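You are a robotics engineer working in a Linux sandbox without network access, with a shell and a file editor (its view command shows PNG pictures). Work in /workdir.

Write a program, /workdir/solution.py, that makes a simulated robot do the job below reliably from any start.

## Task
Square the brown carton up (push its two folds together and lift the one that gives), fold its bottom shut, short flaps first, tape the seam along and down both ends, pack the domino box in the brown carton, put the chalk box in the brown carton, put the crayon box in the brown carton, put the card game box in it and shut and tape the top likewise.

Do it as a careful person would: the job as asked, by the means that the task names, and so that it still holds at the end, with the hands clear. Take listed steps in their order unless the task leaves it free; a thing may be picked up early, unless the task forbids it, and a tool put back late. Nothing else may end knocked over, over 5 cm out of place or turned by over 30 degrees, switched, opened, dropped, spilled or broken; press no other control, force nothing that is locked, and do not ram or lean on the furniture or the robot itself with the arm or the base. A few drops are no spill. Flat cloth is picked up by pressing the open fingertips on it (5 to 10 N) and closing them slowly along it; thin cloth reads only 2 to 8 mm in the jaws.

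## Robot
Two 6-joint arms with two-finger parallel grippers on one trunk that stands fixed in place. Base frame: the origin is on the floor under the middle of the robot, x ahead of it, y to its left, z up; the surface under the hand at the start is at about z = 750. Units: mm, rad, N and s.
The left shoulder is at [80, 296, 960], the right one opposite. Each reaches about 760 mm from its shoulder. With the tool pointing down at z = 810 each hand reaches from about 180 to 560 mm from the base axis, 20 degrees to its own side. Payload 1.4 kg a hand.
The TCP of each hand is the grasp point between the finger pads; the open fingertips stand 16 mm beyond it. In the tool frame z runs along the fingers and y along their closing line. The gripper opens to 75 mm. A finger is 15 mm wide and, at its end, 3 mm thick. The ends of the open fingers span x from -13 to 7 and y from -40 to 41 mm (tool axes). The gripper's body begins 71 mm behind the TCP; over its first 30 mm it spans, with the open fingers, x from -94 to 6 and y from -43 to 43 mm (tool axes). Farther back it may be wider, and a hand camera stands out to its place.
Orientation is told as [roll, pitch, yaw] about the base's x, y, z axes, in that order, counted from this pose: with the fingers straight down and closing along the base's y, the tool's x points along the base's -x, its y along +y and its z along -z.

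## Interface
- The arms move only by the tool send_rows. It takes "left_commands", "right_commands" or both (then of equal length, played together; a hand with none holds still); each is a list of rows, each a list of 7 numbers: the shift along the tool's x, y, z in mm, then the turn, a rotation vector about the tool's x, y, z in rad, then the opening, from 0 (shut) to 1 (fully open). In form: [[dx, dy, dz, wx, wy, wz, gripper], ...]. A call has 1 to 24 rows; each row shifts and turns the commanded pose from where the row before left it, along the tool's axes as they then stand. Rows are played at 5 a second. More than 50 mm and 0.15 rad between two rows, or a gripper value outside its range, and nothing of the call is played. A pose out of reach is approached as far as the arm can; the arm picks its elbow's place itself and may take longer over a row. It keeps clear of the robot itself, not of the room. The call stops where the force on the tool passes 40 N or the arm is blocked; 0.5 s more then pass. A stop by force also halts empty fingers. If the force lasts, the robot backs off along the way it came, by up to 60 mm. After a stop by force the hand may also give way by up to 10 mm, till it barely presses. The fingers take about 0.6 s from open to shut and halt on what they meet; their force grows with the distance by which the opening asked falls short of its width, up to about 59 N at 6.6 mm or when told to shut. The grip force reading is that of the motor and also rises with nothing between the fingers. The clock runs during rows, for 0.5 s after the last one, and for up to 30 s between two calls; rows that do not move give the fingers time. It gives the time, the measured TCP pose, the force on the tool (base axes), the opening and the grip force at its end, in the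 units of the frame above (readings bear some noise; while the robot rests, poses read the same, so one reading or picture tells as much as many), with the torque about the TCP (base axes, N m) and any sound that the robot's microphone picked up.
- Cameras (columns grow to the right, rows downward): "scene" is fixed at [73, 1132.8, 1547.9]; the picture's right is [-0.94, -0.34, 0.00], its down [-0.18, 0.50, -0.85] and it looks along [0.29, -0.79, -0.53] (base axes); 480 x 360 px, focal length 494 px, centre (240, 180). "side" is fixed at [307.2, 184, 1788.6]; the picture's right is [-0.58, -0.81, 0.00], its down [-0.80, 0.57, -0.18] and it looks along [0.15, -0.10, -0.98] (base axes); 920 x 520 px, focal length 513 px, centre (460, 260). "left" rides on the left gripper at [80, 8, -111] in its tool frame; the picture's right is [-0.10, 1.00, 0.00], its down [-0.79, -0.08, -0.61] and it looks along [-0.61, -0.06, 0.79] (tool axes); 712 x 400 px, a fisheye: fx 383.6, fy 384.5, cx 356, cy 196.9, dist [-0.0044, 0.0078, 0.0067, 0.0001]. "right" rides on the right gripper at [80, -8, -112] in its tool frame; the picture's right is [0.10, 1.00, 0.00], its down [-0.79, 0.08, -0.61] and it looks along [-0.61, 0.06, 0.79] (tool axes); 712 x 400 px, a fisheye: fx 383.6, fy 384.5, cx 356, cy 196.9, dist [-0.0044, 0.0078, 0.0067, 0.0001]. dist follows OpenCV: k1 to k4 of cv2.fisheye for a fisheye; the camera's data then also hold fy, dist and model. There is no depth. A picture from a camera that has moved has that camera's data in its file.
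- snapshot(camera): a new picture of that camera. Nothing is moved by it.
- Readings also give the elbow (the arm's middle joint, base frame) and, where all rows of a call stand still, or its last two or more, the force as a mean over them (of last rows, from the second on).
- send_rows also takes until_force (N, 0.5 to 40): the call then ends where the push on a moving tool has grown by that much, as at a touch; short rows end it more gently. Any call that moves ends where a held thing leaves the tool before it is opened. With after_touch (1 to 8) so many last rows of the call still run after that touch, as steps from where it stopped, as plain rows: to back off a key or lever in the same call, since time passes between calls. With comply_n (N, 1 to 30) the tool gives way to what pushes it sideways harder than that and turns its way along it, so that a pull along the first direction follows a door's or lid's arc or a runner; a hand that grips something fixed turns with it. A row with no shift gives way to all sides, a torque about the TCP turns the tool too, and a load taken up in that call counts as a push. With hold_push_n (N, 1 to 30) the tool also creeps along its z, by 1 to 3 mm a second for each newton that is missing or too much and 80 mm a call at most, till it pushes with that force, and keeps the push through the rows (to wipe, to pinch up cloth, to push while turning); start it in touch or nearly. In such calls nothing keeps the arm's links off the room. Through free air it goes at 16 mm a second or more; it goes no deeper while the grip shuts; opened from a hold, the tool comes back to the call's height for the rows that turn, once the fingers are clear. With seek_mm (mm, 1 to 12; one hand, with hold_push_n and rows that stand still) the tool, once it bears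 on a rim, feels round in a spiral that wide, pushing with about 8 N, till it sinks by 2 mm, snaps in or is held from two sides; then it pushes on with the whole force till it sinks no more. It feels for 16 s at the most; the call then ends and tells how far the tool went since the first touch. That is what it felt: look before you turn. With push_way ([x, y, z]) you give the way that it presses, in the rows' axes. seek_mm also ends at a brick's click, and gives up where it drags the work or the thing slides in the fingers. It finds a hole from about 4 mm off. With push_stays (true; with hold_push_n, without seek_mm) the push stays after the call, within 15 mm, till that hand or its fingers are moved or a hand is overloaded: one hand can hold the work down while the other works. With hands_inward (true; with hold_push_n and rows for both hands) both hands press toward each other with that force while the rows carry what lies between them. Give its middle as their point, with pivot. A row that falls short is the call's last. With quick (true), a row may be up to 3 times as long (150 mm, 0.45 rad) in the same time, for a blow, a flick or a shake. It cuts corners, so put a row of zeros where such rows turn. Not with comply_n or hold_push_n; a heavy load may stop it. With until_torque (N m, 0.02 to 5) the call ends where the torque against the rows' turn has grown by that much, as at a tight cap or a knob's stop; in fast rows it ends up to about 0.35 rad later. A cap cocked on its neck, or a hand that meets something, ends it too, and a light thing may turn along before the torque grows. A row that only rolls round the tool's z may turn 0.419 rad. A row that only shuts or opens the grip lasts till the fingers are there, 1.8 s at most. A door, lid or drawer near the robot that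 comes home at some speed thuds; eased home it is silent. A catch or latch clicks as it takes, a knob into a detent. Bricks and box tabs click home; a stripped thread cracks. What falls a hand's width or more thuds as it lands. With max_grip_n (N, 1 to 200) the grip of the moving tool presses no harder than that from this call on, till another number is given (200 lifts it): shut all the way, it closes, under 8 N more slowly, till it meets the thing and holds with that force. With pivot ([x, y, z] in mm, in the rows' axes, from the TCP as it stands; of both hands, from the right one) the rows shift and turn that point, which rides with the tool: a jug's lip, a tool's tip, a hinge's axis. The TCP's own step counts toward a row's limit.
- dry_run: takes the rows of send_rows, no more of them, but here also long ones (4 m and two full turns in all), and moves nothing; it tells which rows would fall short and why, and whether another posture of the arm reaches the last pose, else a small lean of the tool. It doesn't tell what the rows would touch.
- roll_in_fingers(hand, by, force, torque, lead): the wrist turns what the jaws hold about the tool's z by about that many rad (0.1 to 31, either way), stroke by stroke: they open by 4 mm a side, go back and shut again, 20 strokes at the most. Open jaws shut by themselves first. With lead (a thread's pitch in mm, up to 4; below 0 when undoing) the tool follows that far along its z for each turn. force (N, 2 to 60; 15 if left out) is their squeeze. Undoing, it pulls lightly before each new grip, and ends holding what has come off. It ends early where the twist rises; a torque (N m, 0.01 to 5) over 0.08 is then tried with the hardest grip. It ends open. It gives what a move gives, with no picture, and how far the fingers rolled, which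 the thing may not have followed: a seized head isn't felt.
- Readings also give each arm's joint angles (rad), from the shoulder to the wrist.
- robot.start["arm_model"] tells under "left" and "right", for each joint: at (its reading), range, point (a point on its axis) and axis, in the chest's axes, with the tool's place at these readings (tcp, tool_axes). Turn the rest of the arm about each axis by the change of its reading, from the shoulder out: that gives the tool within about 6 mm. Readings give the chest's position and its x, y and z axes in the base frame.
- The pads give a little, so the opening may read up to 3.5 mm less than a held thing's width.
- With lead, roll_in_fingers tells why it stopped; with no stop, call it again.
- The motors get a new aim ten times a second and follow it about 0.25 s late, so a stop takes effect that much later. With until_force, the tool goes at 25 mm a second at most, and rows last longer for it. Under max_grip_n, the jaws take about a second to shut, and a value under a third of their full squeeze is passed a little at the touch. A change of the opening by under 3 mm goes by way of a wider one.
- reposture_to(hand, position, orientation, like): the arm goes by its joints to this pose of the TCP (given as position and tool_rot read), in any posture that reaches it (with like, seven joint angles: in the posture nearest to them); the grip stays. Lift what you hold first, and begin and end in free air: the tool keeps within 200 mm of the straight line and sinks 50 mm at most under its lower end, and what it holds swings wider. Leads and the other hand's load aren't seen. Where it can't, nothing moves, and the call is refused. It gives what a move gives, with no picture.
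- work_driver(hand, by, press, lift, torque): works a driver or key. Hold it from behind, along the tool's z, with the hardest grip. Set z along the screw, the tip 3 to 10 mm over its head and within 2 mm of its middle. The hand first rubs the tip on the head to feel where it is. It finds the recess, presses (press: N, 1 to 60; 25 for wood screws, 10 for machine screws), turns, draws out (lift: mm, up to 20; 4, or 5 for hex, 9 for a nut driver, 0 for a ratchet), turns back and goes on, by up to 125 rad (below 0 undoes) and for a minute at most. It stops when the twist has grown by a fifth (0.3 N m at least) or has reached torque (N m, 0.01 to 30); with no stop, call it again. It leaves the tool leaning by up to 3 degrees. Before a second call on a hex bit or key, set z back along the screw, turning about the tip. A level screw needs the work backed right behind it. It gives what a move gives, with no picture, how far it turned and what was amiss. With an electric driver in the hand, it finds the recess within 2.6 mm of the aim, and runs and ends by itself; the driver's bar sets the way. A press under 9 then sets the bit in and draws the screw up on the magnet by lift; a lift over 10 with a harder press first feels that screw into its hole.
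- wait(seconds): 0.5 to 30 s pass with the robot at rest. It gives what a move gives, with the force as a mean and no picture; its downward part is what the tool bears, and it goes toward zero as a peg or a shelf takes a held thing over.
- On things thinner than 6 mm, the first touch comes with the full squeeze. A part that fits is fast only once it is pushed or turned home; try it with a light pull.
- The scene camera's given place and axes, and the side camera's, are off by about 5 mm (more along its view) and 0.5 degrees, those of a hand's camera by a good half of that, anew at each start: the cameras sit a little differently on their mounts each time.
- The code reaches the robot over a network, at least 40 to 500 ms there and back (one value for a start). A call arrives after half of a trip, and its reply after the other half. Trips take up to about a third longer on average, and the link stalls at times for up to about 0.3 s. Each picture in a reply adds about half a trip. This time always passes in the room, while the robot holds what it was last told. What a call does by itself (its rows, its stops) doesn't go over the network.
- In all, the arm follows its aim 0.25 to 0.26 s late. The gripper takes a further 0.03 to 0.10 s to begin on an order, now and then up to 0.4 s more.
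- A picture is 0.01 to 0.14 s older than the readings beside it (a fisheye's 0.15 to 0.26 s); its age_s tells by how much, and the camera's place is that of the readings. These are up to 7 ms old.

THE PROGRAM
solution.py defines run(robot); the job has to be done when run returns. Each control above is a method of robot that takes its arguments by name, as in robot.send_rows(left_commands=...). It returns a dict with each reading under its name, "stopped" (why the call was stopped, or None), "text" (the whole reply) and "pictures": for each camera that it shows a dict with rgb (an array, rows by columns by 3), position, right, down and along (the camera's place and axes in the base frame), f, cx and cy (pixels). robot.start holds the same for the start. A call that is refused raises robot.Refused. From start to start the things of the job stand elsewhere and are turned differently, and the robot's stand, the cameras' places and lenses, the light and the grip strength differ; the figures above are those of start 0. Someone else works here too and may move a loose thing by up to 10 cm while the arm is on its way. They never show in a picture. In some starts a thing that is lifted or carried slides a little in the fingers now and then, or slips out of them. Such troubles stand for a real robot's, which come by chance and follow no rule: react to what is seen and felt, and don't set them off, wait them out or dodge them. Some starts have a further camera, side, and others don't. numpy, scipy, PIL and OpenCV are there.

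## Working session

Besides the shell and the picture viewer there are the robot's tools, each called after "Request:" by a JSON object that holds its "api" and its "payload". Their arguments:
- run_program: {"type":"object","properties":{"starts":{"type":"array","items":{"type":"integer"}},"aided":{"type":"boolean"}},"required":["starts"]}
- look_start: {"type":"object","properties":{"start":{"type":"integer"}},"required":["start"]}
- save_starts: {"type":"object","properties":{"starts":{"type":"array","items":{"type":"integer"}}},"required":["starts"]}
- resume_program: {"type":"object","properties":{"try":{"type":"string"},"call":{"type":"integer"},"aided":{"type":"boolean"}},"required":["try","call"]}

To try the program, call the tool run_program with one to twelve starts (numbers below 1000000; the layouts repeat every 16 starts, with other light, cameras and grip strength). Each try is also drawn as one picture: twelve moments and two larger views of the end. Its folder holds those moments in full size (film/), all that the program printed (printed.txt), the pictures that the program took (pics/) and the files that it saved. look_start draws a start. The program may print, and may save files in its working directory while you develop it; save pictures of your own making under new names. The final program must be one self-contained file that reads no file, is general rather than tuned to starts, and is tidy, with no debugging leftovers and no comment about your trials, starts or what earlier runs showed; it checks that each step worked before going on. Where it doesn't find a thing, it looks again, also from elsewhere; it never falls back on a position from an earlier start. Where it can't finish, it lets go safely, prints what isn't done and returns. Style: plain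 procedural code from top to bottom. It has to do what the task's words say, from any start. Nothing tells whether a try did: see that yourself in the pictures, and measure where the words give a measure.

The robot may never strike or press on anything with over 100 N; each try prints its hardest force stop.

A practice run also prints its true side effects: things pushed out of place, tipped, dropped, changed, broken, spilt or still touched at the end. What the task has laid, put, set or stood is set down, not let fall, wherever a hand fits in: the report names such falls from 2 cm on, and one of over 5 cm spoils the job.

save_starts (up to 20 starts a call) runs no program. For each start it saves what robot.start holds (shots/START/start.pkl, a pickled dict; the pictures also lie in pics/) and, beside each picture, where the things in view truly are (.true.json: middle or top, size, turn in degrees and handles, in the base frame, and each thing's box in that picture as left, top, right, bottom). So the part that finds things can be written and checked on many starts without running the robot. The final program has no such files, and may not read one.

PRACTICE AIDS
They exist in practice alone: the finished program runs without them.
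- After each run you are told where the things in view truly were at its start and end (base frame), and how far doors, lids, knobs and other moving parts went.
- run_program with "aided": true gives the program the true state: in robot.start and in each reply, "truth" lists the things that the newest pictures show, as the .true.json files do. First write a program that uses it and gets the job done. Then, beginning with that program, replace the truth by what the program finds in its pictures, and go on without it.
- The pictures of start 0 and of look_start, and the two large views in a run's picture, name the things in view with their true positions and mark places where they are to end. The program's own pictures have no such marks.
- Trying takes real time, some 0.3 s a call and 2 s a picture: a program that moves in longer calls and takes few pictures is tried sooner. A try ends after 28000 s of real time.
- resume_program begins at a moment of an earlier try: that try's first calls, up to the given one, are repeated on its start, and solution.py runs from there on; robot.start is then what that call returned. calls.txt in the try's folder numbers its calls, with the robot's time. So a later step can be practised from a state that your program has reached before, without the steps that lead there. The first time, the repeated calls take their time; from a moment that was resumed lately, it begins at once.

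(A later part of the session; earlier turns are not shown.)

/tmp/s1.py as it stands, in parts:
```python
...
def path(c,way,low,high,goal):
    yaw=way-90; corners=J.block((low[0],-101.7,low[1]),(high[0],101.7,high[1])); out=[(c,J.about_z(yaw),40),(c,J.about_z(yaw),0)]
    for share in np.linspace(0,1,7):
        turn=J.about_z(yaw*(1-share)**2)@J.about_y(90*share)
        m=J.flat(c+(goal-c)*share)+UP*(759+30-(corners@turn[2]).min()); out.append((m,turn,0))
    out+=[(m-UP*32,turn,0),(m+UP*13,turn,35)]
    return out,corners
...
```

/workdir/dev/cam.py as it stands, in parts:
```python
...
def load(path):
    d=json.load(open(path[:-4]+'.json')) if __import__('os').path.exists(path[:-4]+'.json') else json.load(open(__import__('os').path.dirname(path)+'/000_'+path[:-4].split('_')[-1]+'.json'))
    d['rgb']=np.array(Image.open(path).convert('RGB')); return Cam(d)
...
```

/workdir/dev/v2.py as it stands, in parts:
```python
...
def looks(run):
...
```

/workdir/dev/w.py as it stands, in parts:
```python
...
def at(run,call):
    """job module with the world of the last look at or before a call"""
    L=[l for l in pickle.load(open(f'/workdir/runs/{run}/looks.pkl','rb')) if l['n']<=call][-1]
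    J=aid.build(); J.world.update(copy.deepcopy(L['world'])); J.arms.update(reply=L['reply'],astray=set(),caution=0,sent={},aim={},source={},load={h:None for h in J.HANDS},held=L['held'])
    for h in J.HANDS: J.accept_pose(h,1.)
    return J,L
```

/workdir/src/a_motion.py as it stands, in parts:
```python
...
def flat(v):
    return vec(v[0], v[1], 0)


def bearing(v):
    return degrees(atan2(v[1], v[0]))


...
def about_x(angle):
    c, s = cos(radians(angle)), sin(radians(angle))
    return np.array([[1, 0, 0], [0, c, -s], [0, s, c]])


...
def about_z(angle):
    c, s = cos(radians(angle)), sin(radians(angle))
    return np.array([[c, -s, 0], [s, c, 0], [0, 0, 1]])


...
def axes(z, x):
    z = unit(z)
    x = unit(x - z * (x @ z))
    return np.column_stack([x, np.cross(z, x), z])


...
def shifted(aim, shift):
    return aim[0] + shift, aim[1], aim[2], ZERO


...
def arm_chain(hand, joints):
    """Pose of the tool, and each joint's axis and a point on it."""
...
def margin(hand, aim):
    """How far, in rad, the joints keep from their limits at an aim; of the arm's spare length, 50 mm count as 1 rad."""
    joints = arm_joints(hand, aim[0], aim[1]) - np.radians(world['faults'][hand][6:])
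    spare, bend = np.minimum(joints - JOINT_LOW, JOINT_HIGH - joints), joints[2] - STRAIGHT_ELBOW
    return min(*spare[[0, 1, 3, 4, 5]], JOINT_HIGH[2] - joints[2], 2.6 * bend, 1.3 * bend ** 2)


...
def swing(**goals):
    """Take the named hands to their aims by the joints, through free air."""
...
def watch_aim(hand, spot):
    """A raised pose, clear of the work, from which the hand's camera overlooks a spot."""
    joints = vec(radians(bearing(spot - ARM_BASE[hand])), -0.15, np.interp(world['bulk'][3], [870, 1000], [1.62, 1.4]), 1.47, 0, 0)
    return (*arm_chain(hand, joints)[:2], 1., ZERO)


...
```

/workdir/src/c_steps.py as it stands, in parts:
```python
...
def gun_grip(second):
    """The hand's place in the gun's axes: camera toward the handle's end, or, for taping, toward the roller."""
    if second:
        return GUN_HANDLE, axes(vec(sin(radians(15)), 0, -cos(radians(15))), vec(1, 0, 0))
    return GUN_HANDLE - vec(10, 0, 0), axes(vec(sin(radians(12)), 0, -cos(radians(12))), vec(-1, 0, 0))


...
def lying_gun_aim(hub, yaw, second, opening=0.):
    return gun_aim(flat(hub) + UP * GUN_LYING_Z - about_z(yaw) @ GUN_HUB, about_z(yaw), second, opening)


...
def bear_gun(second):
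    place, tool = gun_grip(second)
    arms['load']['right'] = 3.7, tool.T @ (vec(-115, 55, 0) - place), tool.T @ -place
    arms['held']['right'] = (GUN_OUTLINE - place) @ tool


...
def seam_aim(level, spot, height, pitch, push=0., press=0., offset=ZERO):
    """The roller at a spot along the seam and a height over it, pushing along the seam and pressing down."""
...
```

```bash
cd /workdir; sed -n 1,330p src/b_vision.py
```

```text
# ---------------------------------------------------------------- pictures

def project(view, points):
    """The pixels at which points appear."""
    local = (points - view['position']) @ view['axes']
    aside = np.hypot(local[..., 0], local[..., 1]) + 1e-9
    angle = np.arctan2(aside, local[..., 2])
    if view['dist'] is None:
        radius = np.tan(np.minimum(angle, 1.3))
    else:
        radius = angle * np.polyval([*view['dist'][::-1], 1], np.minimum(angle, 1.3) ** 2)
    return local[..., :2] * (radius / aside)[..., None] * view['focal'] + view['centre']


def sample(image, pixels):
    """An image's values at pixels; 0 outside it."""
    grid = pixels.reshape(-1, pixels.shape[-2], 2).astype(np.float32)
    values = cv2.remap(image, grid[..., 0], grid[..., 1], cv2.INTER_LINEAR)
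    return values.reshape(pixels.shape[:-1] + image.shape[2:])


def robot_parts(camera):
    """Clouds of points, each round a part of the robot that may hide something from a camera."""
    parts = [block((-80, -425, 820), (160, 425, BEAM[3]))] if camera not in HANDS else []
    for hand in HANDS:
        position, tool = pose(hand)
        inner = jaw_width(hand) / 2
        finger = np.vstack([block((-13, inner, 16), (7, inner + 4, 16)), block((-94, inner + 3, -58), (8, inner + 27, -71))])
        pieces = [finger, finger * vec(1, -1, 1), block((-96, -52, -71), (8, 52, -101))]
        if camera != hand:
            pieces += [block((-80, -40, -100), (-5, 40, -270)), block((-140, -36, -125), (-44, 36, -205)),
                       block((0, -18, -100), (100, 18, -138))]
            hinges = arm_chain(hand, arm_joints(hand, position, tool))[2]
            shoulder, elbow, fore = (point for _, point in hinges[1:4])
            crook = elbow + about(hinges[2][0], -76) @ unit(fore - elbow) * 60
            parts += [np.vstack([point + LINK for point in link]) for link in ((shoulder, elbow), (elbow, crook, fore))]
        parts += [position + piece @ tool.T for piece in pieces]
    return parts


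def camera_place(camera, picture):
    """A camera's true position and axes, and how these would change with each of its faults."""
    turn, _, back = np.linalg.svd(np.column_stack([picture[key] for key in ('right', 'down', 'along')]))
    position, turn, joints = vec(*picture['position']), turn @ back, np.zeros((6, 6))
    if camera in HANDS:
        (read, read_tool), (true, tool) = read_pose(camera), pose(camera)
        position, turn = true + tool @ read_tool.T @ (position - read), tool @ read_tool.T @ turn
        hinges = arm_chain(camera, arm_joints(camera, true, tool))[2]
        gauged, _, gauged_hinges = arm_chain(camera, GAUGED_JOINTS)
        joints = np.array([[*np.radians(np.cross(axis, position - point) - np.cross(gauged_axis, gauged - gauged_point)), *axis]
                           for (axis, point), (gauged_axis, gauged_point) in zip(hinges, gauged_hinges)]).T
    mount = block_diag(turn, turn)
    return shifted_camera(position, turn, mount @ world['faults'][camera][:6]), np.hstack([mount, joints])


def shifted_camera(position, turn, error):
    return position + error[:3], Rotation.from_rotvec(np.radians(error[3:])).as_matrix() @ turn


def corrected(view, error):
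    """The view from a camera that is shifted and turned a little from its expected place."""
    position, turn = shifted_camera(*view['expected'], error)
    return {**view, 'error': error, 'position': position, 'axes': turn}


def as_view(camera, picture):
    """A picture with its colours balanced on grey things, and the mask of what the robot leaves in sight."""
    expected, sway = camera_place(camera, picture)
    view = corrected({'name': camera, 'expected': expected, 'sway': sway, 'focal': vec(picture['f'], picture.get('fy', picture['f'])),
                      'centre': vec(picture['cx'], picture['cy']) - 0.5, 'dist': picture.get('dist')}, np.zeros(6))
    rgb = cv2.GaussianBlur(picture['rgb'].astype(np.float32), (0, 0), 0.8) + 4
    grey = rgb[(np.ptp(rgb, axis=2) < 0.22 * rgb.mean(axis=2)) & (abs(rgb.mean(axis=2) - 75) < 45)]
    if len(grey) > 500:
        rgb *= np.median(grey.mean(axis=1, keepdims=True) / grey, axis=0)
    channels = rgb @ CHANNELS.T.astype(np.float32)
    view['chroma'] = channels[..., 1:] / channels[..., :1]
    light = cv2.GaussianBlur(channels[..., 0], (0, 0), 2)[..., None]
    view['slopes'] = [cv2.Sobel(channels, -1, x, y, scale=1 / 8) / light for x, y in ((1, 0), (0, 1))]
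    hidden = np.zeros(rgb.shape[:2], np.uint8)
    for part in robot_parts(camera):
        cloud = (part[:, None] + (part[None] - part[:, None]) * np.linspace(0, 0.5, 4)[:, None, None, None]).reshape(-1, 3)
        rays = cloud - view['position']
        cloud = cloud[rays @ view['axes'][:, 2] > 0.3 * np.linalg.norm(rays, axis=1)]
        if len(cloud) > 2:
            cv2.fillConvexPoly(hidden, cv2.convexHull(project(view, cloud).astype(np.int32)), 1)
    hidden[[0, -1]], hidden[:, [0, -1]] = 1, 1
    view['clear'] = 1 - cv2.dilate(hidden, np.ones((7, 7), np.uint8)).astype(np.float32)
    return view


def look(cameras=CAMERAS):
    """New views from those of the cameras that there are."""
    dwell(0.5)
    return [as_view(camera, arms['robot'].snapshot(camera=camera)['pictures'][camera])
            for camera in cameras if camera in arms['cameras']]


def lookouts(cameras=CAMERAS):
    """Take the hands to one raised place after another, and give the views from each."""
    for joints in LOOKOUTS:
        aims = {hand: (*arm_chain(hand, joints * SIDE[hand] ** vec(1, 0, 0, 0, 1, 1))[:2], 1., ZERO) for hand in HANDS}
        aims = {hand: aim for hand, aim in aims.items()
                if not len(arms['held'][hand]) and distance_to_block(hand_points(hand, *aim[:2]), *world['bulk']).min() > 30}
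        if aims:
            swing(**aims)
            yield look(cameras)


def look_round(found, complaint):
    """Look from here, and then from elsewhere, until something is found in the views; gives these views."""
    for views in chain([look()], lookouts()):
        if found(views):
            return views
    raise Trouble(complaint)


def likeness(view, colour):
    """For each pixel, from 0 to 1, how well it has a colour."""
    hue, tolerance, weakest = COLOURS[colour]
    strength = np.linalg.norm(view['chroma'], axis=2)
    miss = abs(wrapped(np.degrees(np.arctan2(view['chroma'][..., 1], view['chroma'][..., 0])) - hue))
    return np.clip((strength - weakest) / 0.04 + 0.5, 0, 1) * np.clip((tolerance - miss) / 8 + 0.5, 0, 1)


# ---------------------------------------------------------------- fitting shapes to pictures
# A shape is an array of faces, each a parallelogram given by its four corners.

def placed(faces, x, y, yaw):
    return vec(x, y, 0) + faces @ about_z(yaw).T


def walls(ring, low, high):
    """Upright faces between the (x, y) points of a line."""
    return np.array([[(*a, low), (*b, low), (*b, high), (*a, high)] for a, b in zip(ring, ring[1:])], float)


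def cuboid(low, high):
    ring = [(low[0], low[1]), (high[0], low[1]), (high[0], high[1]), (low[0], high[1])]
    return np.vstack([walls(ring + ring[:1], low[2], high[2]), [[(*corner, z) for corner in ring] for z in (high[2], low[2])]])


def disc(centre, radius):
    rim = [centre + heading(angle) * radius for angle in range(0, 360, 20)]
    return np.array([[rim[k - 1], rim[k], rim[k + 8], rim[k + 9]] for k in range(9)])


def spread_over(faces, spacing):
    """Points all over a shape."""
    points = []
    for a, b, _, d in faces:
        u, v = ((np.arange(count) + 0.5) / count for count in (int(np.linalg.norm(end - a) / spacing) + 1 for end in (b, d)))
        points.append((a + u[:, None, None] * (b - a) + v[:, None] * (d - a)).reshape(-1, 3))
    return np.vstack(points)


def lead_of(faces, origin, points):
    """How far before each point a shape cuts the line of sight to it; -inf where the line misses."""
    corner, a, b = faces[:, 0], faces[:, 1] - faces[:, 0], faces[:, 3] - faces[:, 0]
    normal = np.cross(a, b)
    rays = points - origin
    share = ((corner - origin) * normal).sum(axis=1) / (rays @ normal.T + 1e-9)
    hits = origin + share[..., None] * rays[:, None] - corner
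    scale = (normal ** 2).sum(axis=1, keepdims=True)
    inside = [abs((hits * dual / scale).sum(axis=2) - 0.5) < 0.5 for dual in (np.cross(b, normal), np.cross(normal, a))]
    return np.where(inside[0] & inside[1] & (share > 0), 1 - share, -np.inf).max(axis=1) * np.linalg.norm(rays, axis=1)


def edge_marks(faces, spacing):
    """Marks along a shape's edges, each as the numbers of the edge's two corners and a share of the way."""
    corners, done, marks = faces.reshape(-1, 3), set(), []
    for first in range(len(corners)):
        second = first - first % 4 + (first + 1) % 4
        middle = tuple(np.round(corners[first] + corners[second]))
        count = int(np.linalg.norm(corners[second] - corners[first]) / spacing + 0.7) * (middle not in done)
        done.add(middle)
        marks += [(first, second, (k + 0.5) / count) for k in range(count)]
    return np.array(marks)


def marked(faces, marks):
    """The points at marks, and the ways along their edges."""
    a, b = (faces.reshape(-1, 3)[marks[:, k].astype(int)] for k in (0, 1))
    return a + (b - a) * marks[:, 2:], (b - a) / np.linalg.norm(b - a, axis=1, keepdims=True)


def match_edges(view, faces, marks, colour, reach, screen):
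    """Look within reach across a shape's visible edges for the edges in a picture.

    Gives the marks in sight, and for each the pixel found, the picture's normal in mm a pixel, and how clear the edge is.
    """
    points, ways = marked(faces, marks)
    across = np.cross(ways, points - view['position'])
    slant = np.linalg.norm(across, axis=1) / np.linalg.norm(points - view['position'], axis=1)
    across /= np.linalg.norm(across, axis=1, keepdims=True) + 1e-9
    sides = [np.isfinite(lead_of(faces, view['position'], points + across * step)) * 1. for step in (2, -2)]
    inward = sides[0] - sides[1]
    pixels = project(view, points)
    seen = (lead_of(screen, view['position'], points) < 5) & (sample(view['clear'], pixels) > 0.9) & (slant > 0.25)
    if colour in EDGE_HUES:
        seen &= inward != 0
    if not seen.any():
        return marks[seen], np.zeros((0, 2)), np.zeros((0, 2)), np.zeros(0)
    points, ways, across, inward, pixels = (part[seen] for part in (points, ways, across, inward, pixels))
    along = project(view, points + ways) - pixels
    normal = along[:, ::-1] * vec(1, -1) / np.linalg.norm(along, axis=1, keepdims=True)
    scale = ((project(view, points + across) - pixels) * normal).sum(axis=1, keepdims=True)
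    offsets = np.linspace(-reach, reach, 21 + 2 * reach)
    probes = pixels[:, None] + (normal * scale)[:, None] * offsets[:, None]
    slope = sum(sample(view['slopes'][k], probes + along[:, None] * step) * (normal * np.sign(scale))[:, None, k, None]
                for k in (0, 1) for step in (-3, 0, 3)) / 3
    if colour in EDGE_HUES:
        strength = slope[..., 1:] @ heading(EDGE_HUES[colour])[:2] * inward[:, None]
    else:
        strength = np.hypot(slope[..., 0] * 0.3, slope[..., 1])
    strength = strength * sample(view['clear'], probes)
    peaks = np.pad((strength[:, 1:-1] >= strength[:, :-2]) & (strength[:, 1:-1] >= strength[:, 2:]), ((0, 0), (1, 1)))
    clearness = np.maximum(0, 1 - 0.006 / np.maximum(strength, 1e-6)) * peaks
    best = np.arange(len(points)), (clearness * np.exp(-(offsets / reach) ** 2 / 2)).argmax(axis=1)
    return marks[seen], probes[best], normal / scale, clearness[best]


def fit(views, parts, guess, spread, reaches, screen=NO_SHAPE, faults=None):
    """Adjust some numbers, and the cameras' places, until shapes lie on their edges in the pictures.

    parts(numbers) gives (shape, colour, spacing of marks) for each thing, and spread tells how far the guess may be off.
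    Each column of faults is a further way in which the cameras may be off together.
    Gives the numbers, the share of the last thing's edges that were found, and the amount of each fault.
    """
    count = len(guess)
    prior = np.concatenate([guess, np.zeros(6 * len(views))])
    state = np.concatenate([guess] + [view['error'] for view in views])
    freedom = np.diag(np.concatenate([spread] + [HAND_JITTER if view['name'] in HANDS else FIXED_JITTER for view in views]))
    if faults is not None:
        freedom = np.hstack([freedom, np.pad(faults, ((count, 0), (0, 0)))])
    marks = [edge_marks(faces, spacing) for faces, _, spacing in parts(guess)]

    def misses(things, camera, matches):
        return np.concatenate([((project(camera, marked(faces, found[0])[0]) - found[1]) * found[2]).sum(axis=1)
                               for (faces, _, _), found in zip(things, matches)])

    for reach in reaches:
        things, nudged = parts(state[:count]), [parts(state[:count] + nudge) for nudge in np.eye(count) * 0.01]
        solid = np.vstack([faces for faces, _, _ in things] + [screen])
        miss, clearness, last, by_numbers, by_camera = [], [], [], [], []
        for view in views:
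            matches = [match_edges(view, faces, spots, colour, reach, solid) for (faces, colour, _), spots in zip(things, marks)]
            miss.append(misses(things, view, matches))
            clearness += [found[3] for found in matches]
            last += [np.full(len(found[3]), found is matches[-1]) for found in matches]
            by_numbers.append(np.reshape([misses(other, view, matches) - miss[-1] for other in nudged], (count, len(miss[-1]))).T)
            by_camera.append(np.transpose([misses(things, corrected(view, view['error'] + nudge), matches) - miss[-1]
                                           for nudge in np.eye(6) * 0.01]))
        slopes = np.hstack([np.vstack(by_numbers), block_diag(*by_camera)]) / 0.01
        miss, clearness, last = np.concatenate(miss), np.concatenate(clearness), np.concatenate(last)
        at_prior, pulls = miss - slopes @ (state - prior), slopes @ freedom
        for width in np.linspace(0.6, 0.2, 6) * max(reach, 6):
            weighted = pulls.T * clearness / (1 + (miss / width) ** 2) ** 2 / 16
            amounts = -np.linalg.solve(weighted @ pulls + np.eye(len(weighted)), weighted @ at_prior)
            miss = at_prior + pulls @ amounts
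        state = prior + freedom @ amounts
        views[:] = [corrected(view, error) for view, error in zip(views, state[count:].reshape(-1, 6))]
    return state[:count], (last & (clearness > 0.3) & (abs(miss) < 2.5)).sum() / (last.sum() + 10), amounts[len(state):]


def search(views, maps, points, weights, xs, ys, yaws):
    """The score, place and yaw, out of a grid, at which points fall best on the views' maps."""
    places = np.array([(x, y, 0) for x in xs for y in ys])
    best = (-np.inf,)
    for yaw in yaws:
        cloud = places[:, None] + points @ about_z(yaw).T
        scores = sum(sample(image * view['clear'], project(view, cloud)) @ weights for view, image in zip(views, maps))
        best = max(best, (scores.max() / abs(weights).sum(), *places[scores.argmax(), :2], yaw))
    return best


def around(middle, reach, step):
    return middle + np.arange(-reach, reach + 1, step)


# ---------------------------------------------------------------- the board

def mat_faces(room=0.):
    x, y = np.array(BOARD_SIZE) / 2 - 12.5 + room
    return np.array([[(x, y, BOARD_TOP), (-x, y, BOARD_TOP), (-x, -y, BOARD_TOP), (x, -y, BOARD_TOP)]])


def mat_part():
    centre, yaw = world['board']
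    return placed(mat_faces(), *centre[:2], yaw), 'mat', 20


def find_board(views):
    """Find the dark mat in its wooden frame, and from its edges in all the views the faults of cameras and joints."""
    rings = [marked(mat_faces(room), edge_marks(mat_faces(), 50))[0] for room in (-22, 22)]
    maps = [cv2.blur(1 - 2 * np.clip((view['chroma'][..., 0] - 0.03) / 0.05, 0, 1), (5, 5)) for view in views]
    _, *place = search(views, maps, np.vstack(rings), np.repeat([1., -1.], len(rings[0])),
                       around(450, 160, 10), around(0, 240, 10), around(0, 12, 3))
    spreads = {camera: HAND_FAULTS if camera in HANDS else FIXED_FAULTS for camera in CAMERAS}
    faults = np.vstack([np.hstack([view['sway'] * spreads[camera] * (camera == view['name']) for camera in CAMERAS]) for view in views])
    (x, y, yaw), support, amounts = fit(views, lambda place: [(placed(mat_faces(), *place), 'mat', 16)], place, (30, 30, 5),
                                        (60, 45, 30, 20, 12, 8, 5, 4), faults=faults)
    if support < 0.45:
        return False
    world['board'] = vec(x, y, 0), yaw
    for camera, amount in zip(CAMERAS, amounts.reshape(-1, 12)):
        world['faults'][camera] = world['faults'][camera] + amount * spreads[camera]
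    views[:] = [corrected({**view, 'expected': (view['position'], view['axes'])}, np.zeros(6)) for view in views]
    world['debug'] = support
    return True


def on_whole_board(step):
    centre = world['board'][0]
    return around(centre[0], BOARD_SIZE[0] / 2 + 20, step), around(centre[1], BOARD_SIZE[1] / 2 + 20, step)


def near(centre, reach, step):
    return around(centre[0], reach, step), around(centre[1], reach, step)


# ---------------------------------------------------------------- boxes and tape gun

def box_faces(length, width, height):
    return cuboid((-length / 2, -width / 2, BOARD_TOP), (length / 2, width / 2, BOARD_TOP + height))


def gun_faces():
    """The red parts, and the tape, in the gun's axes."""
    hub = GUN_HUB + vec(6, 1, 0)
    roll = [(hub + heading(angle) * 54)[:2] for angle in range(0, 361, 20)]
```

```bash
cd /workdir; sed -n 330,604p src/b_vision.py
```

```text
    roll = [(hub + heading(angle) * 54)[:2] for angle in range(0, 361, 20)]
    return (np.vstack([disc(hub + UP * 26, 37), cuboid((-292, 22, -19), (-167, 42, 19))]),
            np.vstack([walls(roll, -24, 24), disc(hub + UP * 24, 54), disc(hub - UP * 24, 54)]))


def lying(faces):
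    """A part of the gun as it lies, from the foot of its hub."""
    return faces - GUN_HUB + UP * GUN_LYING_Z


def hide(view, faces):
    """A mask without what a shape covers."""
    mask = np.ones_like(view['clear'])
    for face in faces:
        rim = np.vstack([np.linspace(face[k - 1], face[k], 6) for k in range(4)])
        cv2.fillPoly(mask, [project(view, rim).astype(np.int32)], 0)
    return cv2.erode(mask, np.ones((9, 9), np.uint8))


def filled(mask):
    """Each patch of a mask filled out to its convex outline, as a box is without its print."""
    patches = np.zeros_like(mask)
    for contour in cv2.findContours((mask > 0.5).astype(np.uint8), cv2.RETR_EXTERNAL, cv2.CHAIN_APPROX_SIMPLE)[0]:
        if cv2.contourArea(contour) > 12:
            cv2.fillConvexPoly(patches, cv2.convexHull(contour), 1)
    return patches


def locate_box(views, name, places):
    """Find a box among some places, lying flat or, as it may after a fall, on its side."""
    length, width, height = BOXES[name]
    gun = placed(lying(np.vstack(gun_faces())), *world['gun'][0][:2], world['gun'][1])
    maps = [filled(likeness(view, name) * (hide(view, gun) if name == 'domino box' else 1)) for view in views]
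    points = spread_over(box_faces(length, width, height)[:5], 24)
    weights = np.ones(len(points))
    _, x, y, _ = search(views, maps, points, weights, *places, (0, 60, 120))
    score, *guess = search(views, maps, points, weights, *near((x, y), 36, 6), range(0, 180, 10))
    if score < 0.3:
        return False
    plain = [{**view, 'slopes': [slope * (1 - cv2.erode(patch, np.ones((9, 9), np.uint8)))[..., None] for slope in view['slopes']]}
             for view, patch in zip(views, maps)]
    trials = []
    for size, doubt in (((length, width, height), 0.), ((length, height, width), 0.12)):
        place, support, _ = fit(list(plain), lambda place: [mat_part(), (placed(box_faces(*size), *place), name, 6)], guess,
                                (20, 20, 20), (16, 10, 6, 4), np.vstack([world['shape'], gun]))
        trials.append((support - doubt, size, *place))
    support, size, x, y, yaw = max(trials)
    world['debug'] = score, [trial[0] for trial in trials]
    if support > 0.45:
        world['boxes'][name], world['sizes'][name] = (vec(x, y, 0), yaw), size
    return support > 0.45


def find_box(name):
    look_round(lambda views: locate_box(views, name, on_whole_board(14)), f'the {name} is not to be seen')


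def see_box(name, hand):
    return locate_box(look((hand, 'scene', 'side')), name, near(world['boxes'][name][0], 110, 12))


def locate_gun(views, places):
    red, tape = (lying(faces) for faces in gun_faces())
    maps = [likeness(view, 'red') - likeness(view, 'tape') for view in views]
    clouds = [spread_over(red[:9], 20), spread_over(red[[-2]], 10), spread_over(tape[:18:2], 30)]
    points = np.vstack(clouds)
    weights = np.concatenate([np.full(len(cloud), sign / len(cloud)) for cloud, sign in zip(clouds, (1, 1, -1))])
    _, x, y, _ = search(views, maps, points, weights, *places, range(0, 360, 60))
    score, *place = search(views, maps, points, weights, *near((x, y), 24, 6), range(-180, 180, 5))
    if score < 0.3:
        return False
    (x, y, yaw), support, _ = fit(list(views), lambda place: [mat_part(), (placed(red, *place), 'red', 6)], place, (20, 20, 15),
                                  (14, 9, 6, 4), np.vstack([world['shape'], placed(tape[:18] - UP * 8, *place)]))
    world['debug'] = score, support
    if support > 0.35:
        world['gun'] = vec(x, y, 0), yaw
    return support > 0.35


def find_gun():
    look_round(lambda views: locate_gun(views, on_whole_board(14)), 'the tape gun is not to be seen')


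def see_gun():
    return locate_gun(look(('right', 'scene', 'side')), near(world['gun'][0], 110, 12))


def handle_stays():
    """Whether the gun's handle is still seen under the hand."""
    hub, yaw = world['gun']
    share = colour_share(look(('right', 'scene', 'side')), 'red', placed(lying(spread_over(gun_faces()[0][[-2]], 8)), *hub[:2], yaw))
    world['debug'] = share
    return share > 0.5


# ---------------------------------------------------------------- carton

def carton_faces(corner=90., upper=(0, 0, 0, 0), thickness=2.):
    """Walls, upper flaps and lower flaps about the carton's middle: its long walls run along x, and it is open along z.

    Each four come in the order long, short, long, short.
    """
    ring = [vec(a * LENGTH / 2, b * thickness, 0) + heading(corner) * b * 70 for a, b in ((1, 1), (-1, 1), (-1, -1), (1, -1), (1, 1))]
    sides, ups, downs = [], [], []
    for k, (a, b) in enumerate(zip(ring, ring[1:])):
        hinge, inward = UP * (HEIGHT / 2 + 3.5 * (1 - k % 2)), np.cross(UP, unit(b - a))
        sides.append([a - hinge, b - hinge, b + hinge, a + hinge])
        for flaps, sign, angle in ((ups, 1, upper[k]), (downs, -1, 0)):
            reach = (UP * sign * cos(radians(angle)) + inward * sin(radians(angle))) * (FLAP + 1.5)
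            flaps.append([a + hinge * sign, b + hinge * sign, b + hinge * sign + reach, a + hinge * sign + reach])
    return np.array(sides + ups + downs)


def tube_faces(x, y, yaw, angle):
    """The carton lying open-ended on a long wall, its short walls risen by an angle."""
    faces = carton_faces(180 - angle, thickness=3.5)[..., [2, 0, 1]]
    return placed(faces + UP * (BOARD_TOP + 3.5) + corner_offset(angle) / 2, x, y, yaw)


def side_faces(x, y, way):
    """The carton lying on a long wall with its shut bottom ahead."""
    return placed(carton_faces(upper=(90, 90, 90, 90))[..., [2, 0, 1]] + UP * (BOARD_TOP + WIDTH / 2), x, y, way - 90)


def standing_faces(level, x, y, way, corner, *flaps):
    faces = carton_faces(corner, flaps) if level == BOTTOM_UP_Z else carton_faces(corner, flaps)[:8]
    return placed(faces + UP * level, x, y, way)


def is_shut(flaps):
    return len(flaps) == 4 and min(flaps) > 85


def carton_family(posture):
    """For a posture: the shape, the headings to try, guesses at its further numbers, and how far all may be off."""
    if posture == LYING:
        return tube_faces, around(0, 50, 10), [(2,), (25,), (45,), (65,), (86,)], (20, 20, 6, 8)
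    if posture == ON_SIDE:
        return side_faces, around(90, 50, 10), [()], (20, 20, 8)
    return partial(standing_faces, posture), range(0, 180, 10), [(89, *world['flaps'][posture])], (20, 20, 8, 1.5, 6, 6, 6, 6)


def best_place(views, faces, places, yaws):
    """Where a shape of the carton covers the most cardboard and the least of anything else."""
    maps = [cv2.blur(likeness(view, 'cardboard') * 2 - 1, (5, 5)) for view in views]
    points = spread_over(faces, 60)
    return search(views, maps, points, np.ones(len(points)), *places, yaws)[1:]


def fit_carton(views, posture, guess, reaches=(28, 20, 12, 7, 4)):
    """The support and the numbers of the carton's shape in a posture, and the views as adjusted to it."""
    shape, _, _, spread = carton_family(posture)
    views, spread = list(views), spread[:4] + (0.3,) * 4 if is_shut(guess[4:]) else spread
    numbers, support, _ = fit(views, lambda numbers: [mat_part(), (shape(*numbers), 'cardboard', 12)], guess, spread, reaches)
    return support, list(numbers), posture, views


def refit_flaps(views, level, numbers):
    """Where an upper flap is not seen as expected, try it at all other angles."""
    def support(flap, angle):
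        faces = standing_faces(level, *numbers[:4 + flap], angle, *numbers[5 + flap:])
        marks = edge_marks(faces, 12)
        marks = marks[marks[:, 0] // 4 == 4 + flap]
        clearness = np.concatenate([match_edges(view, faces, marks, 'cardboard', 3, faces)[3] for view in views])
        return (clearness > 0.4).sum() / (len(clearness) + 10)

    for flap in (0, 2, 1, 3):
        expected = support(flap, numbers[4 + flap])
        if expected < 0.6:
            best, angle = max((support(flap, angle), angle) for angle in range(-12, 130, 4))
            if best > max(0.55, expected + 0.15):
                numbers[4 + flap] = angle
    return fit_carton(views, level, numbers, (12, 7, 4))


def note_carton(posture, numbers):
    """Keep the carton's place, its shape, and the block round it that the hands have to pass."""
    x, y, yaw = numbers[:3]
    world['posture'], world['shape'] = posture, carton_family(posture)[0](*numbers)
    if posture == LYING:
        world['tube'] = vec(x, y, 0), yaw, numbers[3]
    else:
        world['carton'] = vec(x, y, 0), yaw % 180
        world['flaps'][posture] = numbers[4:]
    local = world['shape'].reshape(-1, 3) @ about_z(yaw)
    low, high = local.min(axis=0), local.max(axis=0)
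    world['footprint'] = about_z(yaw) @ flat(low + high) / 2, yaw, (high - low)[:2]
    world['bulk'] = (*world['footprint'], high[2]) if high[2] > BOARD_TOP + 40 else NOTHING


def locate_carton(views, postures):
    """Find the carton in whichever of the postures fits best, near its expected place if it has one."""
    guesses = []
    for posture in postures:
        shape, yaws, rests, _ = carton_family(posture)
        expected = world['tube' if posture == LYING else 'carton']
        if expected:
            guesses += [(posture, vec(*expected[0][:2], expected[1], *rest)) for rest in rests]
        places = near(expected[0], 130, 13) if expected else on_whole_board(16)
        guesses += [(posture, vec(*best_place(views, shape(0, 0, 0, *rest), places, yaws), *rest)) for rest in rests[:None if expected else 1]]
    trials = []
    for nudge in [ZERO] + [heading(angle) * 26 + UP * 7 * (-1) ** k for k, angle in enumerate(range(0, 360, 45))]:
        trials += [fit_carton(views, posture, guess + np.pad(nudge, (0, len(guess) - 3))) for posture, guess in guesses]
        support, numbers, posture, fitted = max(trials, key=lambda trial: trial[0])
        if support > 0.56:
            break
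    if posture in (BOTTOM_UP_Z, UPRIGHT_Z) and not is_shut(world['flaps'][posture]):
        support, numbers, _, fitted = refit_flaps(fitted, posture, numbers)
    world['debug'] = support, [round(trial[0], 2) for trial in trials]
    if support > 0.48:
        note_carton(posture, numbers)
        views[:] = fitted
    return support > 0.48


def see_carton(*postures):
    return look_round(lambda views: locate_carton(views, postures), 'the carton is not to be seen as it should stand')


def tube_stays():
    centre, yaw, angle = world['tube']
    support, numbers, _, _ = fit_carton(look(), LYING, [*centre[:2], yaw, angle])
    world['debug'] = support, numbers
    return support > 0.3 and np.linalg.norm(numbers[:2] - centre[:2]) < 10 and abs(numbers[2] - yaw) < 4


def see_taped_carton(level):
    """Find the carton with its upper flaps shut, or else sprung back; gives the views."""
    def found(views, flaps):
        world['flaps'][level] = flaps
        return locate_carton(views, [level])

    return look_round(lambda views: found(views, SHUT) or found(views, SPRUNG), 'the carton is not to be seen as it should stand')


def roller_error(level):
    """How far across the seam the roller is from its read place, as the left hand sees the gun's tape beyond the shut flaps."""
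    centre, way = world['carton']
    _, (x, y, yaw, *_), _, (view, *_) = fit_carton(look(), level, [*centre[:2], way, 89, *SHUT], (16, 11, 7, 4))
    strip = np.array([(ahead, np.interp(ahead, [-55, -8], [66, -8]), aside) for ahead in range(-35, 2, 3) for aside in range(-33, 34, 2)])
    inside = abs(strip[:, 2]) < 24
    position, tool = pose('right')
    place, grip = gun_grip(True)
    errors = np.arange(-40, 41)
    points = position + (strip - place) @ grip @ tool.T + heading(way - 90) * errors[:, None, None]
    shown = sample(likeness(view, 'tape') * view['clear'], project(view, placed(points - centre, x, y, yaw - way)))
    scores = shown[:, inside].mean(axis=1) - shown[:, ~inside].mean(axis=1)
    world['debug'] = scores.max()
    return errors[scores.argmax()] if scores.max() > 0.35 else np.inf


def colour_share(views, colour, points):
    """The share of some points on or in the carton at which at least one view shows a colour."""
    shown = [sample(likeness(view, colour) * view['clear'], project(view, points))
             * (lead_of(world['shape'], view['position'], points) < 3) for view in views]
    return (np.max(shown, axis=0) > 0.4).mean()


def survey():
    """Find the board, and with it the faults of cameras and joints, and then the things on it."""
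    views = [as_view(camera, picture) for camera, picture in arms['robot'].start['pictures'].items()]
    for count, more in enumerate(lookouts(HANDS)):
        views += more + (look(('scene', 'side')) if count == 1 else [])
        if count >= 3 and find_board(views):
            break
    else:
        raise Trouble('the board is not to be seen')
    views = views[len(arms['cameras']):]
    if not locate_carton(views, [LYING]):
        see_carton(LYING)
    if not locate_gun(views, on_whole_board(14)):
        find_gun()
    for name in BOXES:
        if not locate_box(views, name, on_whole_board(14)):
            find_box(name)
```

```bash
cd /workdir; cat dev/w.py; cat dev/fk.sh; sed -n 505,512p runs/067_start129/calls.txt | cut -c1-300; cat > /tmp/t1.py <<'E'
import sys; sys.path.insert(0,'/workdir/dev')
from w import *
J,L=at('067_start129',480)
W=J.world; print(W['gun'],W['carton'],W['board'])
lv=J.UPRIGHT_Z
J.bear_gun(True)
J.arms['aim']['right']=J.seam_aim(lv,-150,85,80)
J.arms['aim']['left']=J.watch_aim('left',W['spot'])
rows=[]
def move(step=0,turn=0,**ways): rows.extend(ways['right'])
J.move=move; J.regain_pose=lambda h:None
J.swing(right=J.shifted(J.lying_gun_aim(*W['gun'],True),J.UP*110))
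for i,r in enumerate(rows):
    pts=r[0]+J.arms['held']['right']@r[1].T
    g=r[1]@J.gun_grip(True)[1].T
    if i%2==1: print(i+1,r[0].round(),'xmax',pts[:,0].max().round(),'zmin',pts[:,2].min().round(),'gun z',g[:,2].round(2),'yaw',round(J.bearing(g[:,0])))
E
python3 /tmp/t1.py
```

```text
import sys,pickle,copy; sys.path.insert(0,'/workdir/dev')
import aid, numpy as np
def at(run,call):
    """job module with the world of the last look at or before a call"""
    L=[l for l in pickle.load(open(f'/workdir/runs/{run}/looks.pkl','rb')) if l['n']<=call][-1]
    J=aid.build(); J.world.update(copy.deepcopy(L['world'])); J.arms.update(reply=L['reply'],astray=set(),caution=0,sent={},aim={},source={},load={h:None for h in J.HANDS},held=L['held'])
    for h in J.HANDS: J.accept_pose(h,1.)
    return J,L
#!/bin/bash
# all warnings once, with the starts where they occur
cd /workdir; for s in "$@"; do echo $s; done | xargs -P2 -I{} sh -c 'python dev/fake2.py {} > /tmp/fk_{}.txt 2>&1'
python - "$@" <<'P'
import sys,re,collections
W=collections.OrderedDict(); T=[]
for s in sys.argv[1:]:
    L=open(f'/tmp/fk_{s}.txt').read().split('\n')
    for l in L:
        m=re.match(r'\s+FAKE (.*) (\S+)$',l)
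        if m: W.setdefault(m[1].replace("'",''),[]).append(f'{s}:{m[2]}')
        elif l.startswith('=='): T.append(s+':'+l.split()[4])
        elif l.startswith('#'): W.setdefault(l[:140],[]).append(f'{s}:0')
        elif 'Error' in l: W.setdefault(str([x.split('"')[-1].strip(', ') for x in L if x.startswith('  File')][-3:])+l[:100],[]).append(f'{s}:0')
for k,v in W.items(): print(k,*(v if len(v)<5 else [f'{len(v)}x',min(v,key=lambda x:float(x.split(':')[1]))]))
print(*T)
P
505 911.4 s send_rows
506 914.2 s send_rows
507 917.9 s send_rows
508 920.0 s send_rows
509 925.5 s send_rows
510 926.8 s send_rows
511 928.3 s send_rows
512 929.4 s reposture_to
(array([ 428.7, -431.4,    0. ]), np.float64(30.22376642466853)) (array([403.6,  -0.6,   0. ]), np.float64(150.21055697404458)) (array([386.2, -89.4,   0. ]), np.float64(0.1837884568817063))
2 [ 559. -148. 1133.] xmax 637.0 zmin 924.0 gun z [-0.7 -0.8  0. ] yaw -61
4 [ 564. -206. 1110.] xmax 619.0 zmin 906.0 gun z [-0.8 -0.6  0.1] yaw 172
6 [ 560. -248. 1086.] xmax 606.0 zmin 896.0 gun z [-0.8 -0.5  0.2] yaw 151
8 [ 551. -282. 1064.] xmax 608.0 zmin 894.0 gun z [-0.9 -0.4  0.3] yaw 141
10 [ 539. -311. 1043.] xmax 601.0 zmin 897.0 gun z [-0.9 -0.2  0.4] yaw 132
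12 [ 526. -336. 1023.] xmax 586.0 zmin 901.0 gun z [-0.9 -0.1  0.5] yaw 123
14 [ 511. -359. 1005.] xmax 564.0 zmin 899.0 gun z [-0.8 -0.   0.6] yaw 114
16 [ 496. -380.  988.] xmax 535.0 zmin 894.0 gun z [-0.7  0.   0.7] yaw 105
18 [ 480. -401.  971.] xmax 512.0 zmin 891.0 gun z [-0.6  0.1  0.8] yaw 94
20 [ 462. -421.  955.] xmax 526.0 zmin 890.0 gun z [-0.5  0.1  0.9] yaw 83
22 [ 443. -440.  939.] xmax 548.0 zmin 888.0 gun z [-0.4  0.1  0.9] yaw 70
24 [ 421. -459.  923.] xmax 564.0 zmin 885.0 gun z [-0.2  0.1  1. ] yaw 57
26 [ 396. -478.  908.] xmax 570.0 zmin 879.0 gun z [-0.1  0.1  1. ] yaw 44
28 [ 368. -496.  893.] xmax 563.0 zmin 871.0 gun z [ 0. -0.  1.] yaw 30
```

```bash
cd /workdir; cat > /tmp/t2.py <<'E'
import sys; sys.path.insert(0,'/workdir/dev')
from w import *
from math import *
J,L=at('067_start129',530)
W=J.world; print(W['gun'])
V=J.vec
def grip(way,pitch,roll=0,back=0): return J.GUN_HANDLE-V(back,0,0), J.about_x(roll)@J.axes(V(sin(radians(pitch)),0,-cos(radians(pitch))),V(way,0,0))
def aim(hub,yaw,g):
    G=J.about_z(yaw); roller=J.flat(hub)+J.UP*J.GUN_LYING_Z-G@J.GUN_HUB
    return roller+G@g[0],G@g[1],0.,J.ZERO
for way in(1,-1):
  for roll in(0,12,-12): print(way,roll,[round(J.margin('right',aim(*W['gun'],grip(way,p,roll))),2) for p in(30,15,0,-12,-25)])
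sets={'two':[grip(-1,12,0,10),grip(1,15)],'pitch':[grip(w,p) for w,ps in((1,(15,0,-12,-24,30)),(-1,(12,0,-10,25))) for p in ps]}
sets['roll']=[grip(w,p,r) for w,ps in((1,(15,0,-12,-24,30)),(-1,(12,0,-10,25))) for p in ps for r in(0,12,-12)]
for k,gs in sets.items():
    print(k)
    for x in(400,480,540,600):
        print(x,[ ''.join('#' if max(J.margin('right',aim(V(x,y,0),yaw,g)) for g in gs)>0.08 else '.' for yaw in range(-30,210,15)) for y in(-450,-350,-250,-150)])
E
python3 /tmp/t2.py
```

```text
(array([ 428.7, -431.4,    0. ]), np.float64(30.22376642466853))
1 0 [np.float64(0.31), np.float64(0.22), np.float64(0.11), np.float64(0.01), np.float64(-0.12)]
1 12 [np.float64(0.32), np.float64(0.24), np.float64(0.15), np.float64(0.07), np.float64(-0.04)]
1 -12 [np.float64(0.3), np.float64(0.2), np.float64(0.08), np.float64(-0.04), np.float64(-0.19)]
-1 0 [np.float64(0.91), np.float64(0.99), np.float64(0.83), np.float64(0.67), np.float64(0.46)]
-1 12 [np.float64(0.85), np.float64(0.71), np.float64(0.55), np.float64(0.4), np.float64(0.22)]
-1 -12 [np.float64(0.78), np.float64(0.9), np.float64(1.07), np.float64(0.92), np.float64(0.69)]
two
400 ['##########.....#', '############...#', '#############...', '#############...']
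480 ['########........', '#########.......', '##########......', '###########.....']
540 ['#######.........', '########........', '#########.......', '#########.......']
600 ['######..........', '#######.........', '#######.........', '########........']
pitch
400 ['################', '################', '################', '################']
480 ['################', '################', '################', '################']
540 ['#########.....##', '################', '################', '###########.....']
600 ['######..........', '#######.........', '#######.........', '########........']
roll
400 ['################', '################', '################', '################']
480 ['################', '################', '################', '################']
540 ['#############.##', '################', '################', '###############.']
600 ['#######.........', '##########......', '##########......', '#########.......']
```

```bash
cd /workdir; cat > /tmp/t3.py <<'E'
import pickle,sys,numpy as np,glob
skip=('brown carton','domino','chalk','crayon','card game','red tape')
for run in sorted(glob.glob('runs/067_*'))+sorted(glob.glob('runs/058_*')):
    try: Ls=pickle.load(open(run+'/looks.pkl','rb'))
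    except Exception as e: continue
    last={}
    for L in Ls:
        for n,t in L['truth'].items():
            if n.startswith(skip): continue
            c=np.array(t.get('centre',t.get('top')),float); v=np.array([*c,t.get('now',0) or 0])
            if n in last and np.abs(v-last[n][0]).max()>1.5: print(run[5:],last[n][1],'->',L['n'],L['tag'][:50],n,last[n][0],v)
            last[n]=v,L['n']
E
python3 /tmp/t3.py | cut -c1-220 | head -30
```

```text
(no output)
```

```bash
cd /workdir; cat > /tmp/t3.py <<'E'
import pickle,sys,numpy as np,glob
Ls=pickle.load(open('runs/067_start129/looks.pkl','rb'))
for L in (Ls[0],Ls[4],Ls[10],Ls[-1]):
    print(L['n'],[(n,t.get('centre',t.get('top')),t.get('now')) for n,t in L['alltruth'].items() if 'tier' in n])
print([t for n,t in Ls[-1]['alltruth'].items() if 'left door' in n])
E
python3 /tmp/t3.py | cut -c1-700 | head -30
```

```text
4 [('base tier left door', [353.0, 362.0, 871.0], -0.0), ('base tier left snap bead', [221.0, 583.0, 967.0], 0.0), ('base tier left side panel', [220.0, 583.0, 872.0], 90.0), ('base tier front snap bead', [462.0, 366.0, 967.0], 0.0), ('base tier door frame', [462.0, 364.0, 846.0], 90.0)]
19 [('base tier left door', [353.0, 362.0, 871.0], -0.0), ('base tier left snap bead', [224.0, 560.0, 967.0], 0.0), ('base tier left side panel', [223.0, 560.0, 872.0], 90.0), ('base tier front snap bead', [462.0, 366.0, 967.0], 0.0), ('base tier door frame', [462.0, 364.0, 846.0], 90.0), ('base tier right door', [571.0, 366.0, 871.0], -0.0)]
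84 [('base tier left door', [353.0, 362.0, 871.0], 0.0), ('base tier left snap bead', [224.0, 560.0, 967.0], 0.0), ('base tier left side panel', [223.0, 560.0, 872.0], 90.0), ('base tier front snap bead', [462.0, 366.0, 967.0], 0.0), ('base tier door frame', [462.0, 364.0, 846.0], 90.0), ('base tier right door', [571.0, 366.0, 871.0], -0.0)]
561 [('base tier left door', [353.0, 362.0, 871.0], 0.0), ('base tier left snap bead', [224.0, 560.0, 967.0], 0.0), ('base tier left side panel', [223.0, 560.0, 872.0], 90.0), ('base tier front snap bead', [462.0, 366.0, 967.0], 0.0), ('base tier door frame', [462.0, 364.0, 846.0], 90.0), ('base tier right door', [571.0, 366.0, 871.0], 0.0)]
[{'name': 'base tier left door', 'centre': [353.0, 362.0, 871.0], 'handles': [[446.0, 362.0, 871.0]], 'moves': 'turns', 'axis': [0.0, 0.0, -1.0], 'pivot': [249.0, 360.0, 790.0], 'now': 0.0, 'shut_open': [0.0, 150.0]}]
```

```bash
cd /workdir; head -8 runs/067_start129/trace.txt | cut -c1-200; cat > /tmp/t3.py <<'E'
import pickle,sys,numpy as np,glob
M=pickle.load(open('runs/067_start129/marks.pkl','rb'))
m=M[0]; r=m['reply']
for k in r:
    if k not in('truth','text'): print(k,r[k] if k!='arm_model' else '')
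print([(n,t.get('centre')) for n,t in m['truth'].items() if 'tier' in n])
E
python3 /tmp/t3.py | cut -c1-400 | head -30; ls runs/067_start129/film runs/067_start129/pics | head -30
```

```text
STEP 0 call 0 t 0.0
1 t2 lookouts:105<survey:591 l[-0 -1 -0 F 1 -0 -2 w75] r[1 -2 -1 F -0 0 -0 w75] | C 390 -89 765 top 1.00 0.00 0.00 az 90 th 2 b ? -0 ? 0 t ? -0 ? 0 domi 510 218 777 y137 t0 chal 345 -323 774 y108 t0 c
2 t4 look:93<lookouts:106  | C 390 -89 765 top 1.00 0.00 0.00 az 90 th 2 b ? -0 ? 0 t ? -0 ? 0 
5 t6 lookouts:105<survey:591 l[0 -1 3 F 1 -0 0 w75] r[3 -1 -0 F 0 1 0 w75] | C 390 -89 765 top 1.00 -0.00 -0.00 az 90 th 2 b ? -0 ? 0 t ? ? ? ? red  398 -450 788 y0 t0 
6 t8 look:93<lookouts:106  | C 390 -89 765 top 1.00 -0.00 -0.00 az 90 th 2 b ? -0 ? 0 t ? ? ? ? 
9 t10 look:93<survey:592  | C 390 -89 773 top 1.00 0.00 0.00 az 90 th 2 b ? -0 ? 0 t ? ? ? ? 
12 t14 lookouts:105<survey:591 l[-2 0 0 F -2 1 -2 w75] r[-3 -3 -0 F -3 -0 -2 w75] | C 390 -90 766 top 1.00 -0.00 0.01 az 90 th 2 b 0 -0 0 0 t ? ? ? 0 
13 t15 look:93<lookouts:106  | C 390 -90 766 top 1.00 -0.00 0.01 az 90 th 2 b 0 -0 0 0 t ? ? ? 0 
stopped None
clock 0.0
left_position [272.3, 444.6, 969.1]
left_tool_rot [-0.002, -0.002, 0.0]
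left_wrist_force [-0.2, 0.6, 0.2]
left_moment [0.0, -0.02, 0.01]
left_gripper_width 75.4
left_finger_force 0.0
left_joint angles [-0.515, 0.086, 0.0, 1.778, 1.278, 1.567, -0.515]
left_elbow [97.9, 320.2, 1222.1]
right_position [296.1, -154.0, 996.3]
right_tool_rot [0.004, 0.002, 0.0]
right_wrist_force [-0.5, 0.0, 0.1]
right_moment [0.05, -0.02, 0.0]
right_gripper_width 75.1
right_finger_force 0.1
right_joint angles [0.478, 0.168, 0.0, 1.578, 1.395, 1.566, 0.478]
right_elbow [121.5, -269.7, 1220.4]
chest position [-0.0, -0.1, 959.9]
chest axes [[1.0, -0.0002, 0.0], [0.0002, 1.0, 0.0], [0.0, 0.0, 1.0]]
arm_model 
[('base tier left door', [343.0, 380.0, 871.0]), ('base tier left snap bead', [221.0, 583.0, 967.0]), ('base tier left side panel', [220.0, 583.0, 872.0]), ('base tier front snap bead', [453.0, 382.0, 967.0]), ('base tier door frame', [453.0, 379.0, 846.0])]
runs/067_start129/film:
00_0s.png
01_70s.png
02_176s.png
03_294s.png
04_487s.png
05_562s.png
06_664s.png
07_746s.png
08_823s.png
09_940s.png
10_971s.png
11_992s.png

runs/067_start129/pics:
000_left.json
000_left.png
000_right.json
000_right.png
000_scene.json
000_scene.png
000_side.json
000_side.png
003_left.json
003_left.png
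004_right.json
004_right.png
008_left.json
008_left.png
009_right.json
```

```bash
cd /workdir; cat > /tmp/t3.py <<'E'
import sys; sys.path.insert(0,'/workdir/dev')
from w import *
import pickle,glob
J,L=at('067_start129',530)
for j in J.LOOKOUTS:
    p,R,_=J.arm_chain('left',j); pts=p+J.HAND_OUTLINE@R.T
    print(p.round(),'zmin',pts[:,2].min().round(),'ymax',pts[:,1].max().round(), 'low&left',[q.round() for q in pts if q[2]<1000 and q[1]>320])
S=[]
for f in sorted(glob.glob('shots/*/start.pkl')):
    s=pickle.load(open(f,'rb')); S.append((int(f.split('/')[1]),*np.round(s['left_position']),*np.round(s['right_position'])))
for f in sorted(glob.glob('runs/0[56]*/marks.pkl')):
    try: s=pickle.load(open(f,'rb'))[0]['reply']
    except Exception: continue
    S.append((int(f.split('start')[1].split('/')[0]),*np.round(s['left_position']),*np.round(s['right_position'])))
S=np.array(sorted(set(S),key=lambda s:(s[0]%16,s[0]))); print(len(S)); print(S[:,1:].min(0),S[:,1:].max(0)); print(S[S[:,2]>300].astype(int))
E
python3 /tmp/t3.py | cut -c1-300 | head -50
```

```text
[ 294.  228. 1034.] zmin 1018.0 ymax 274.0 low&left []
[210. 277. 993.] zmin 978.0 ymax 319.0 low&left []
[ 311.  158. 1007.] zmin 987.0 ymax 278.0 low&left []
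[ 325.  288. 1029.] zmin 1007.0 ymax 348.0 low&left []
[354. 193. 914.] zmin 898.0 ymax 233.0 low&left []
[ 309.  325. 1057.] zmin 1041.0 ymax 376.0 low&left []
66
[ 204.   57.  969.  233. -455.  968.] [ 348.  517. 1112.  345.   18. 1112.]
[[  16  204  517  972  271  -25  971]
 [ 129  272  445  969  296 -154  996]
 [   2  238  491 1022  283 -434  969]
 [  18  237  491  970  268  -57  998]
 [  19  234  492 1029  268  -57  971]
 [  22  222  506  974  292 -417  971]
 [  38  222  502  996  292 -417  970]
 [ 134  222  505  973  268  -50 1002]
 [  39  247  478  974  309 -126  972]
 [ 103  247  480  999  257  -88 1024]
 [ 107  319  304  993  273    0  971]
 [  29  255  476 1025  272 -455 1007]]
```

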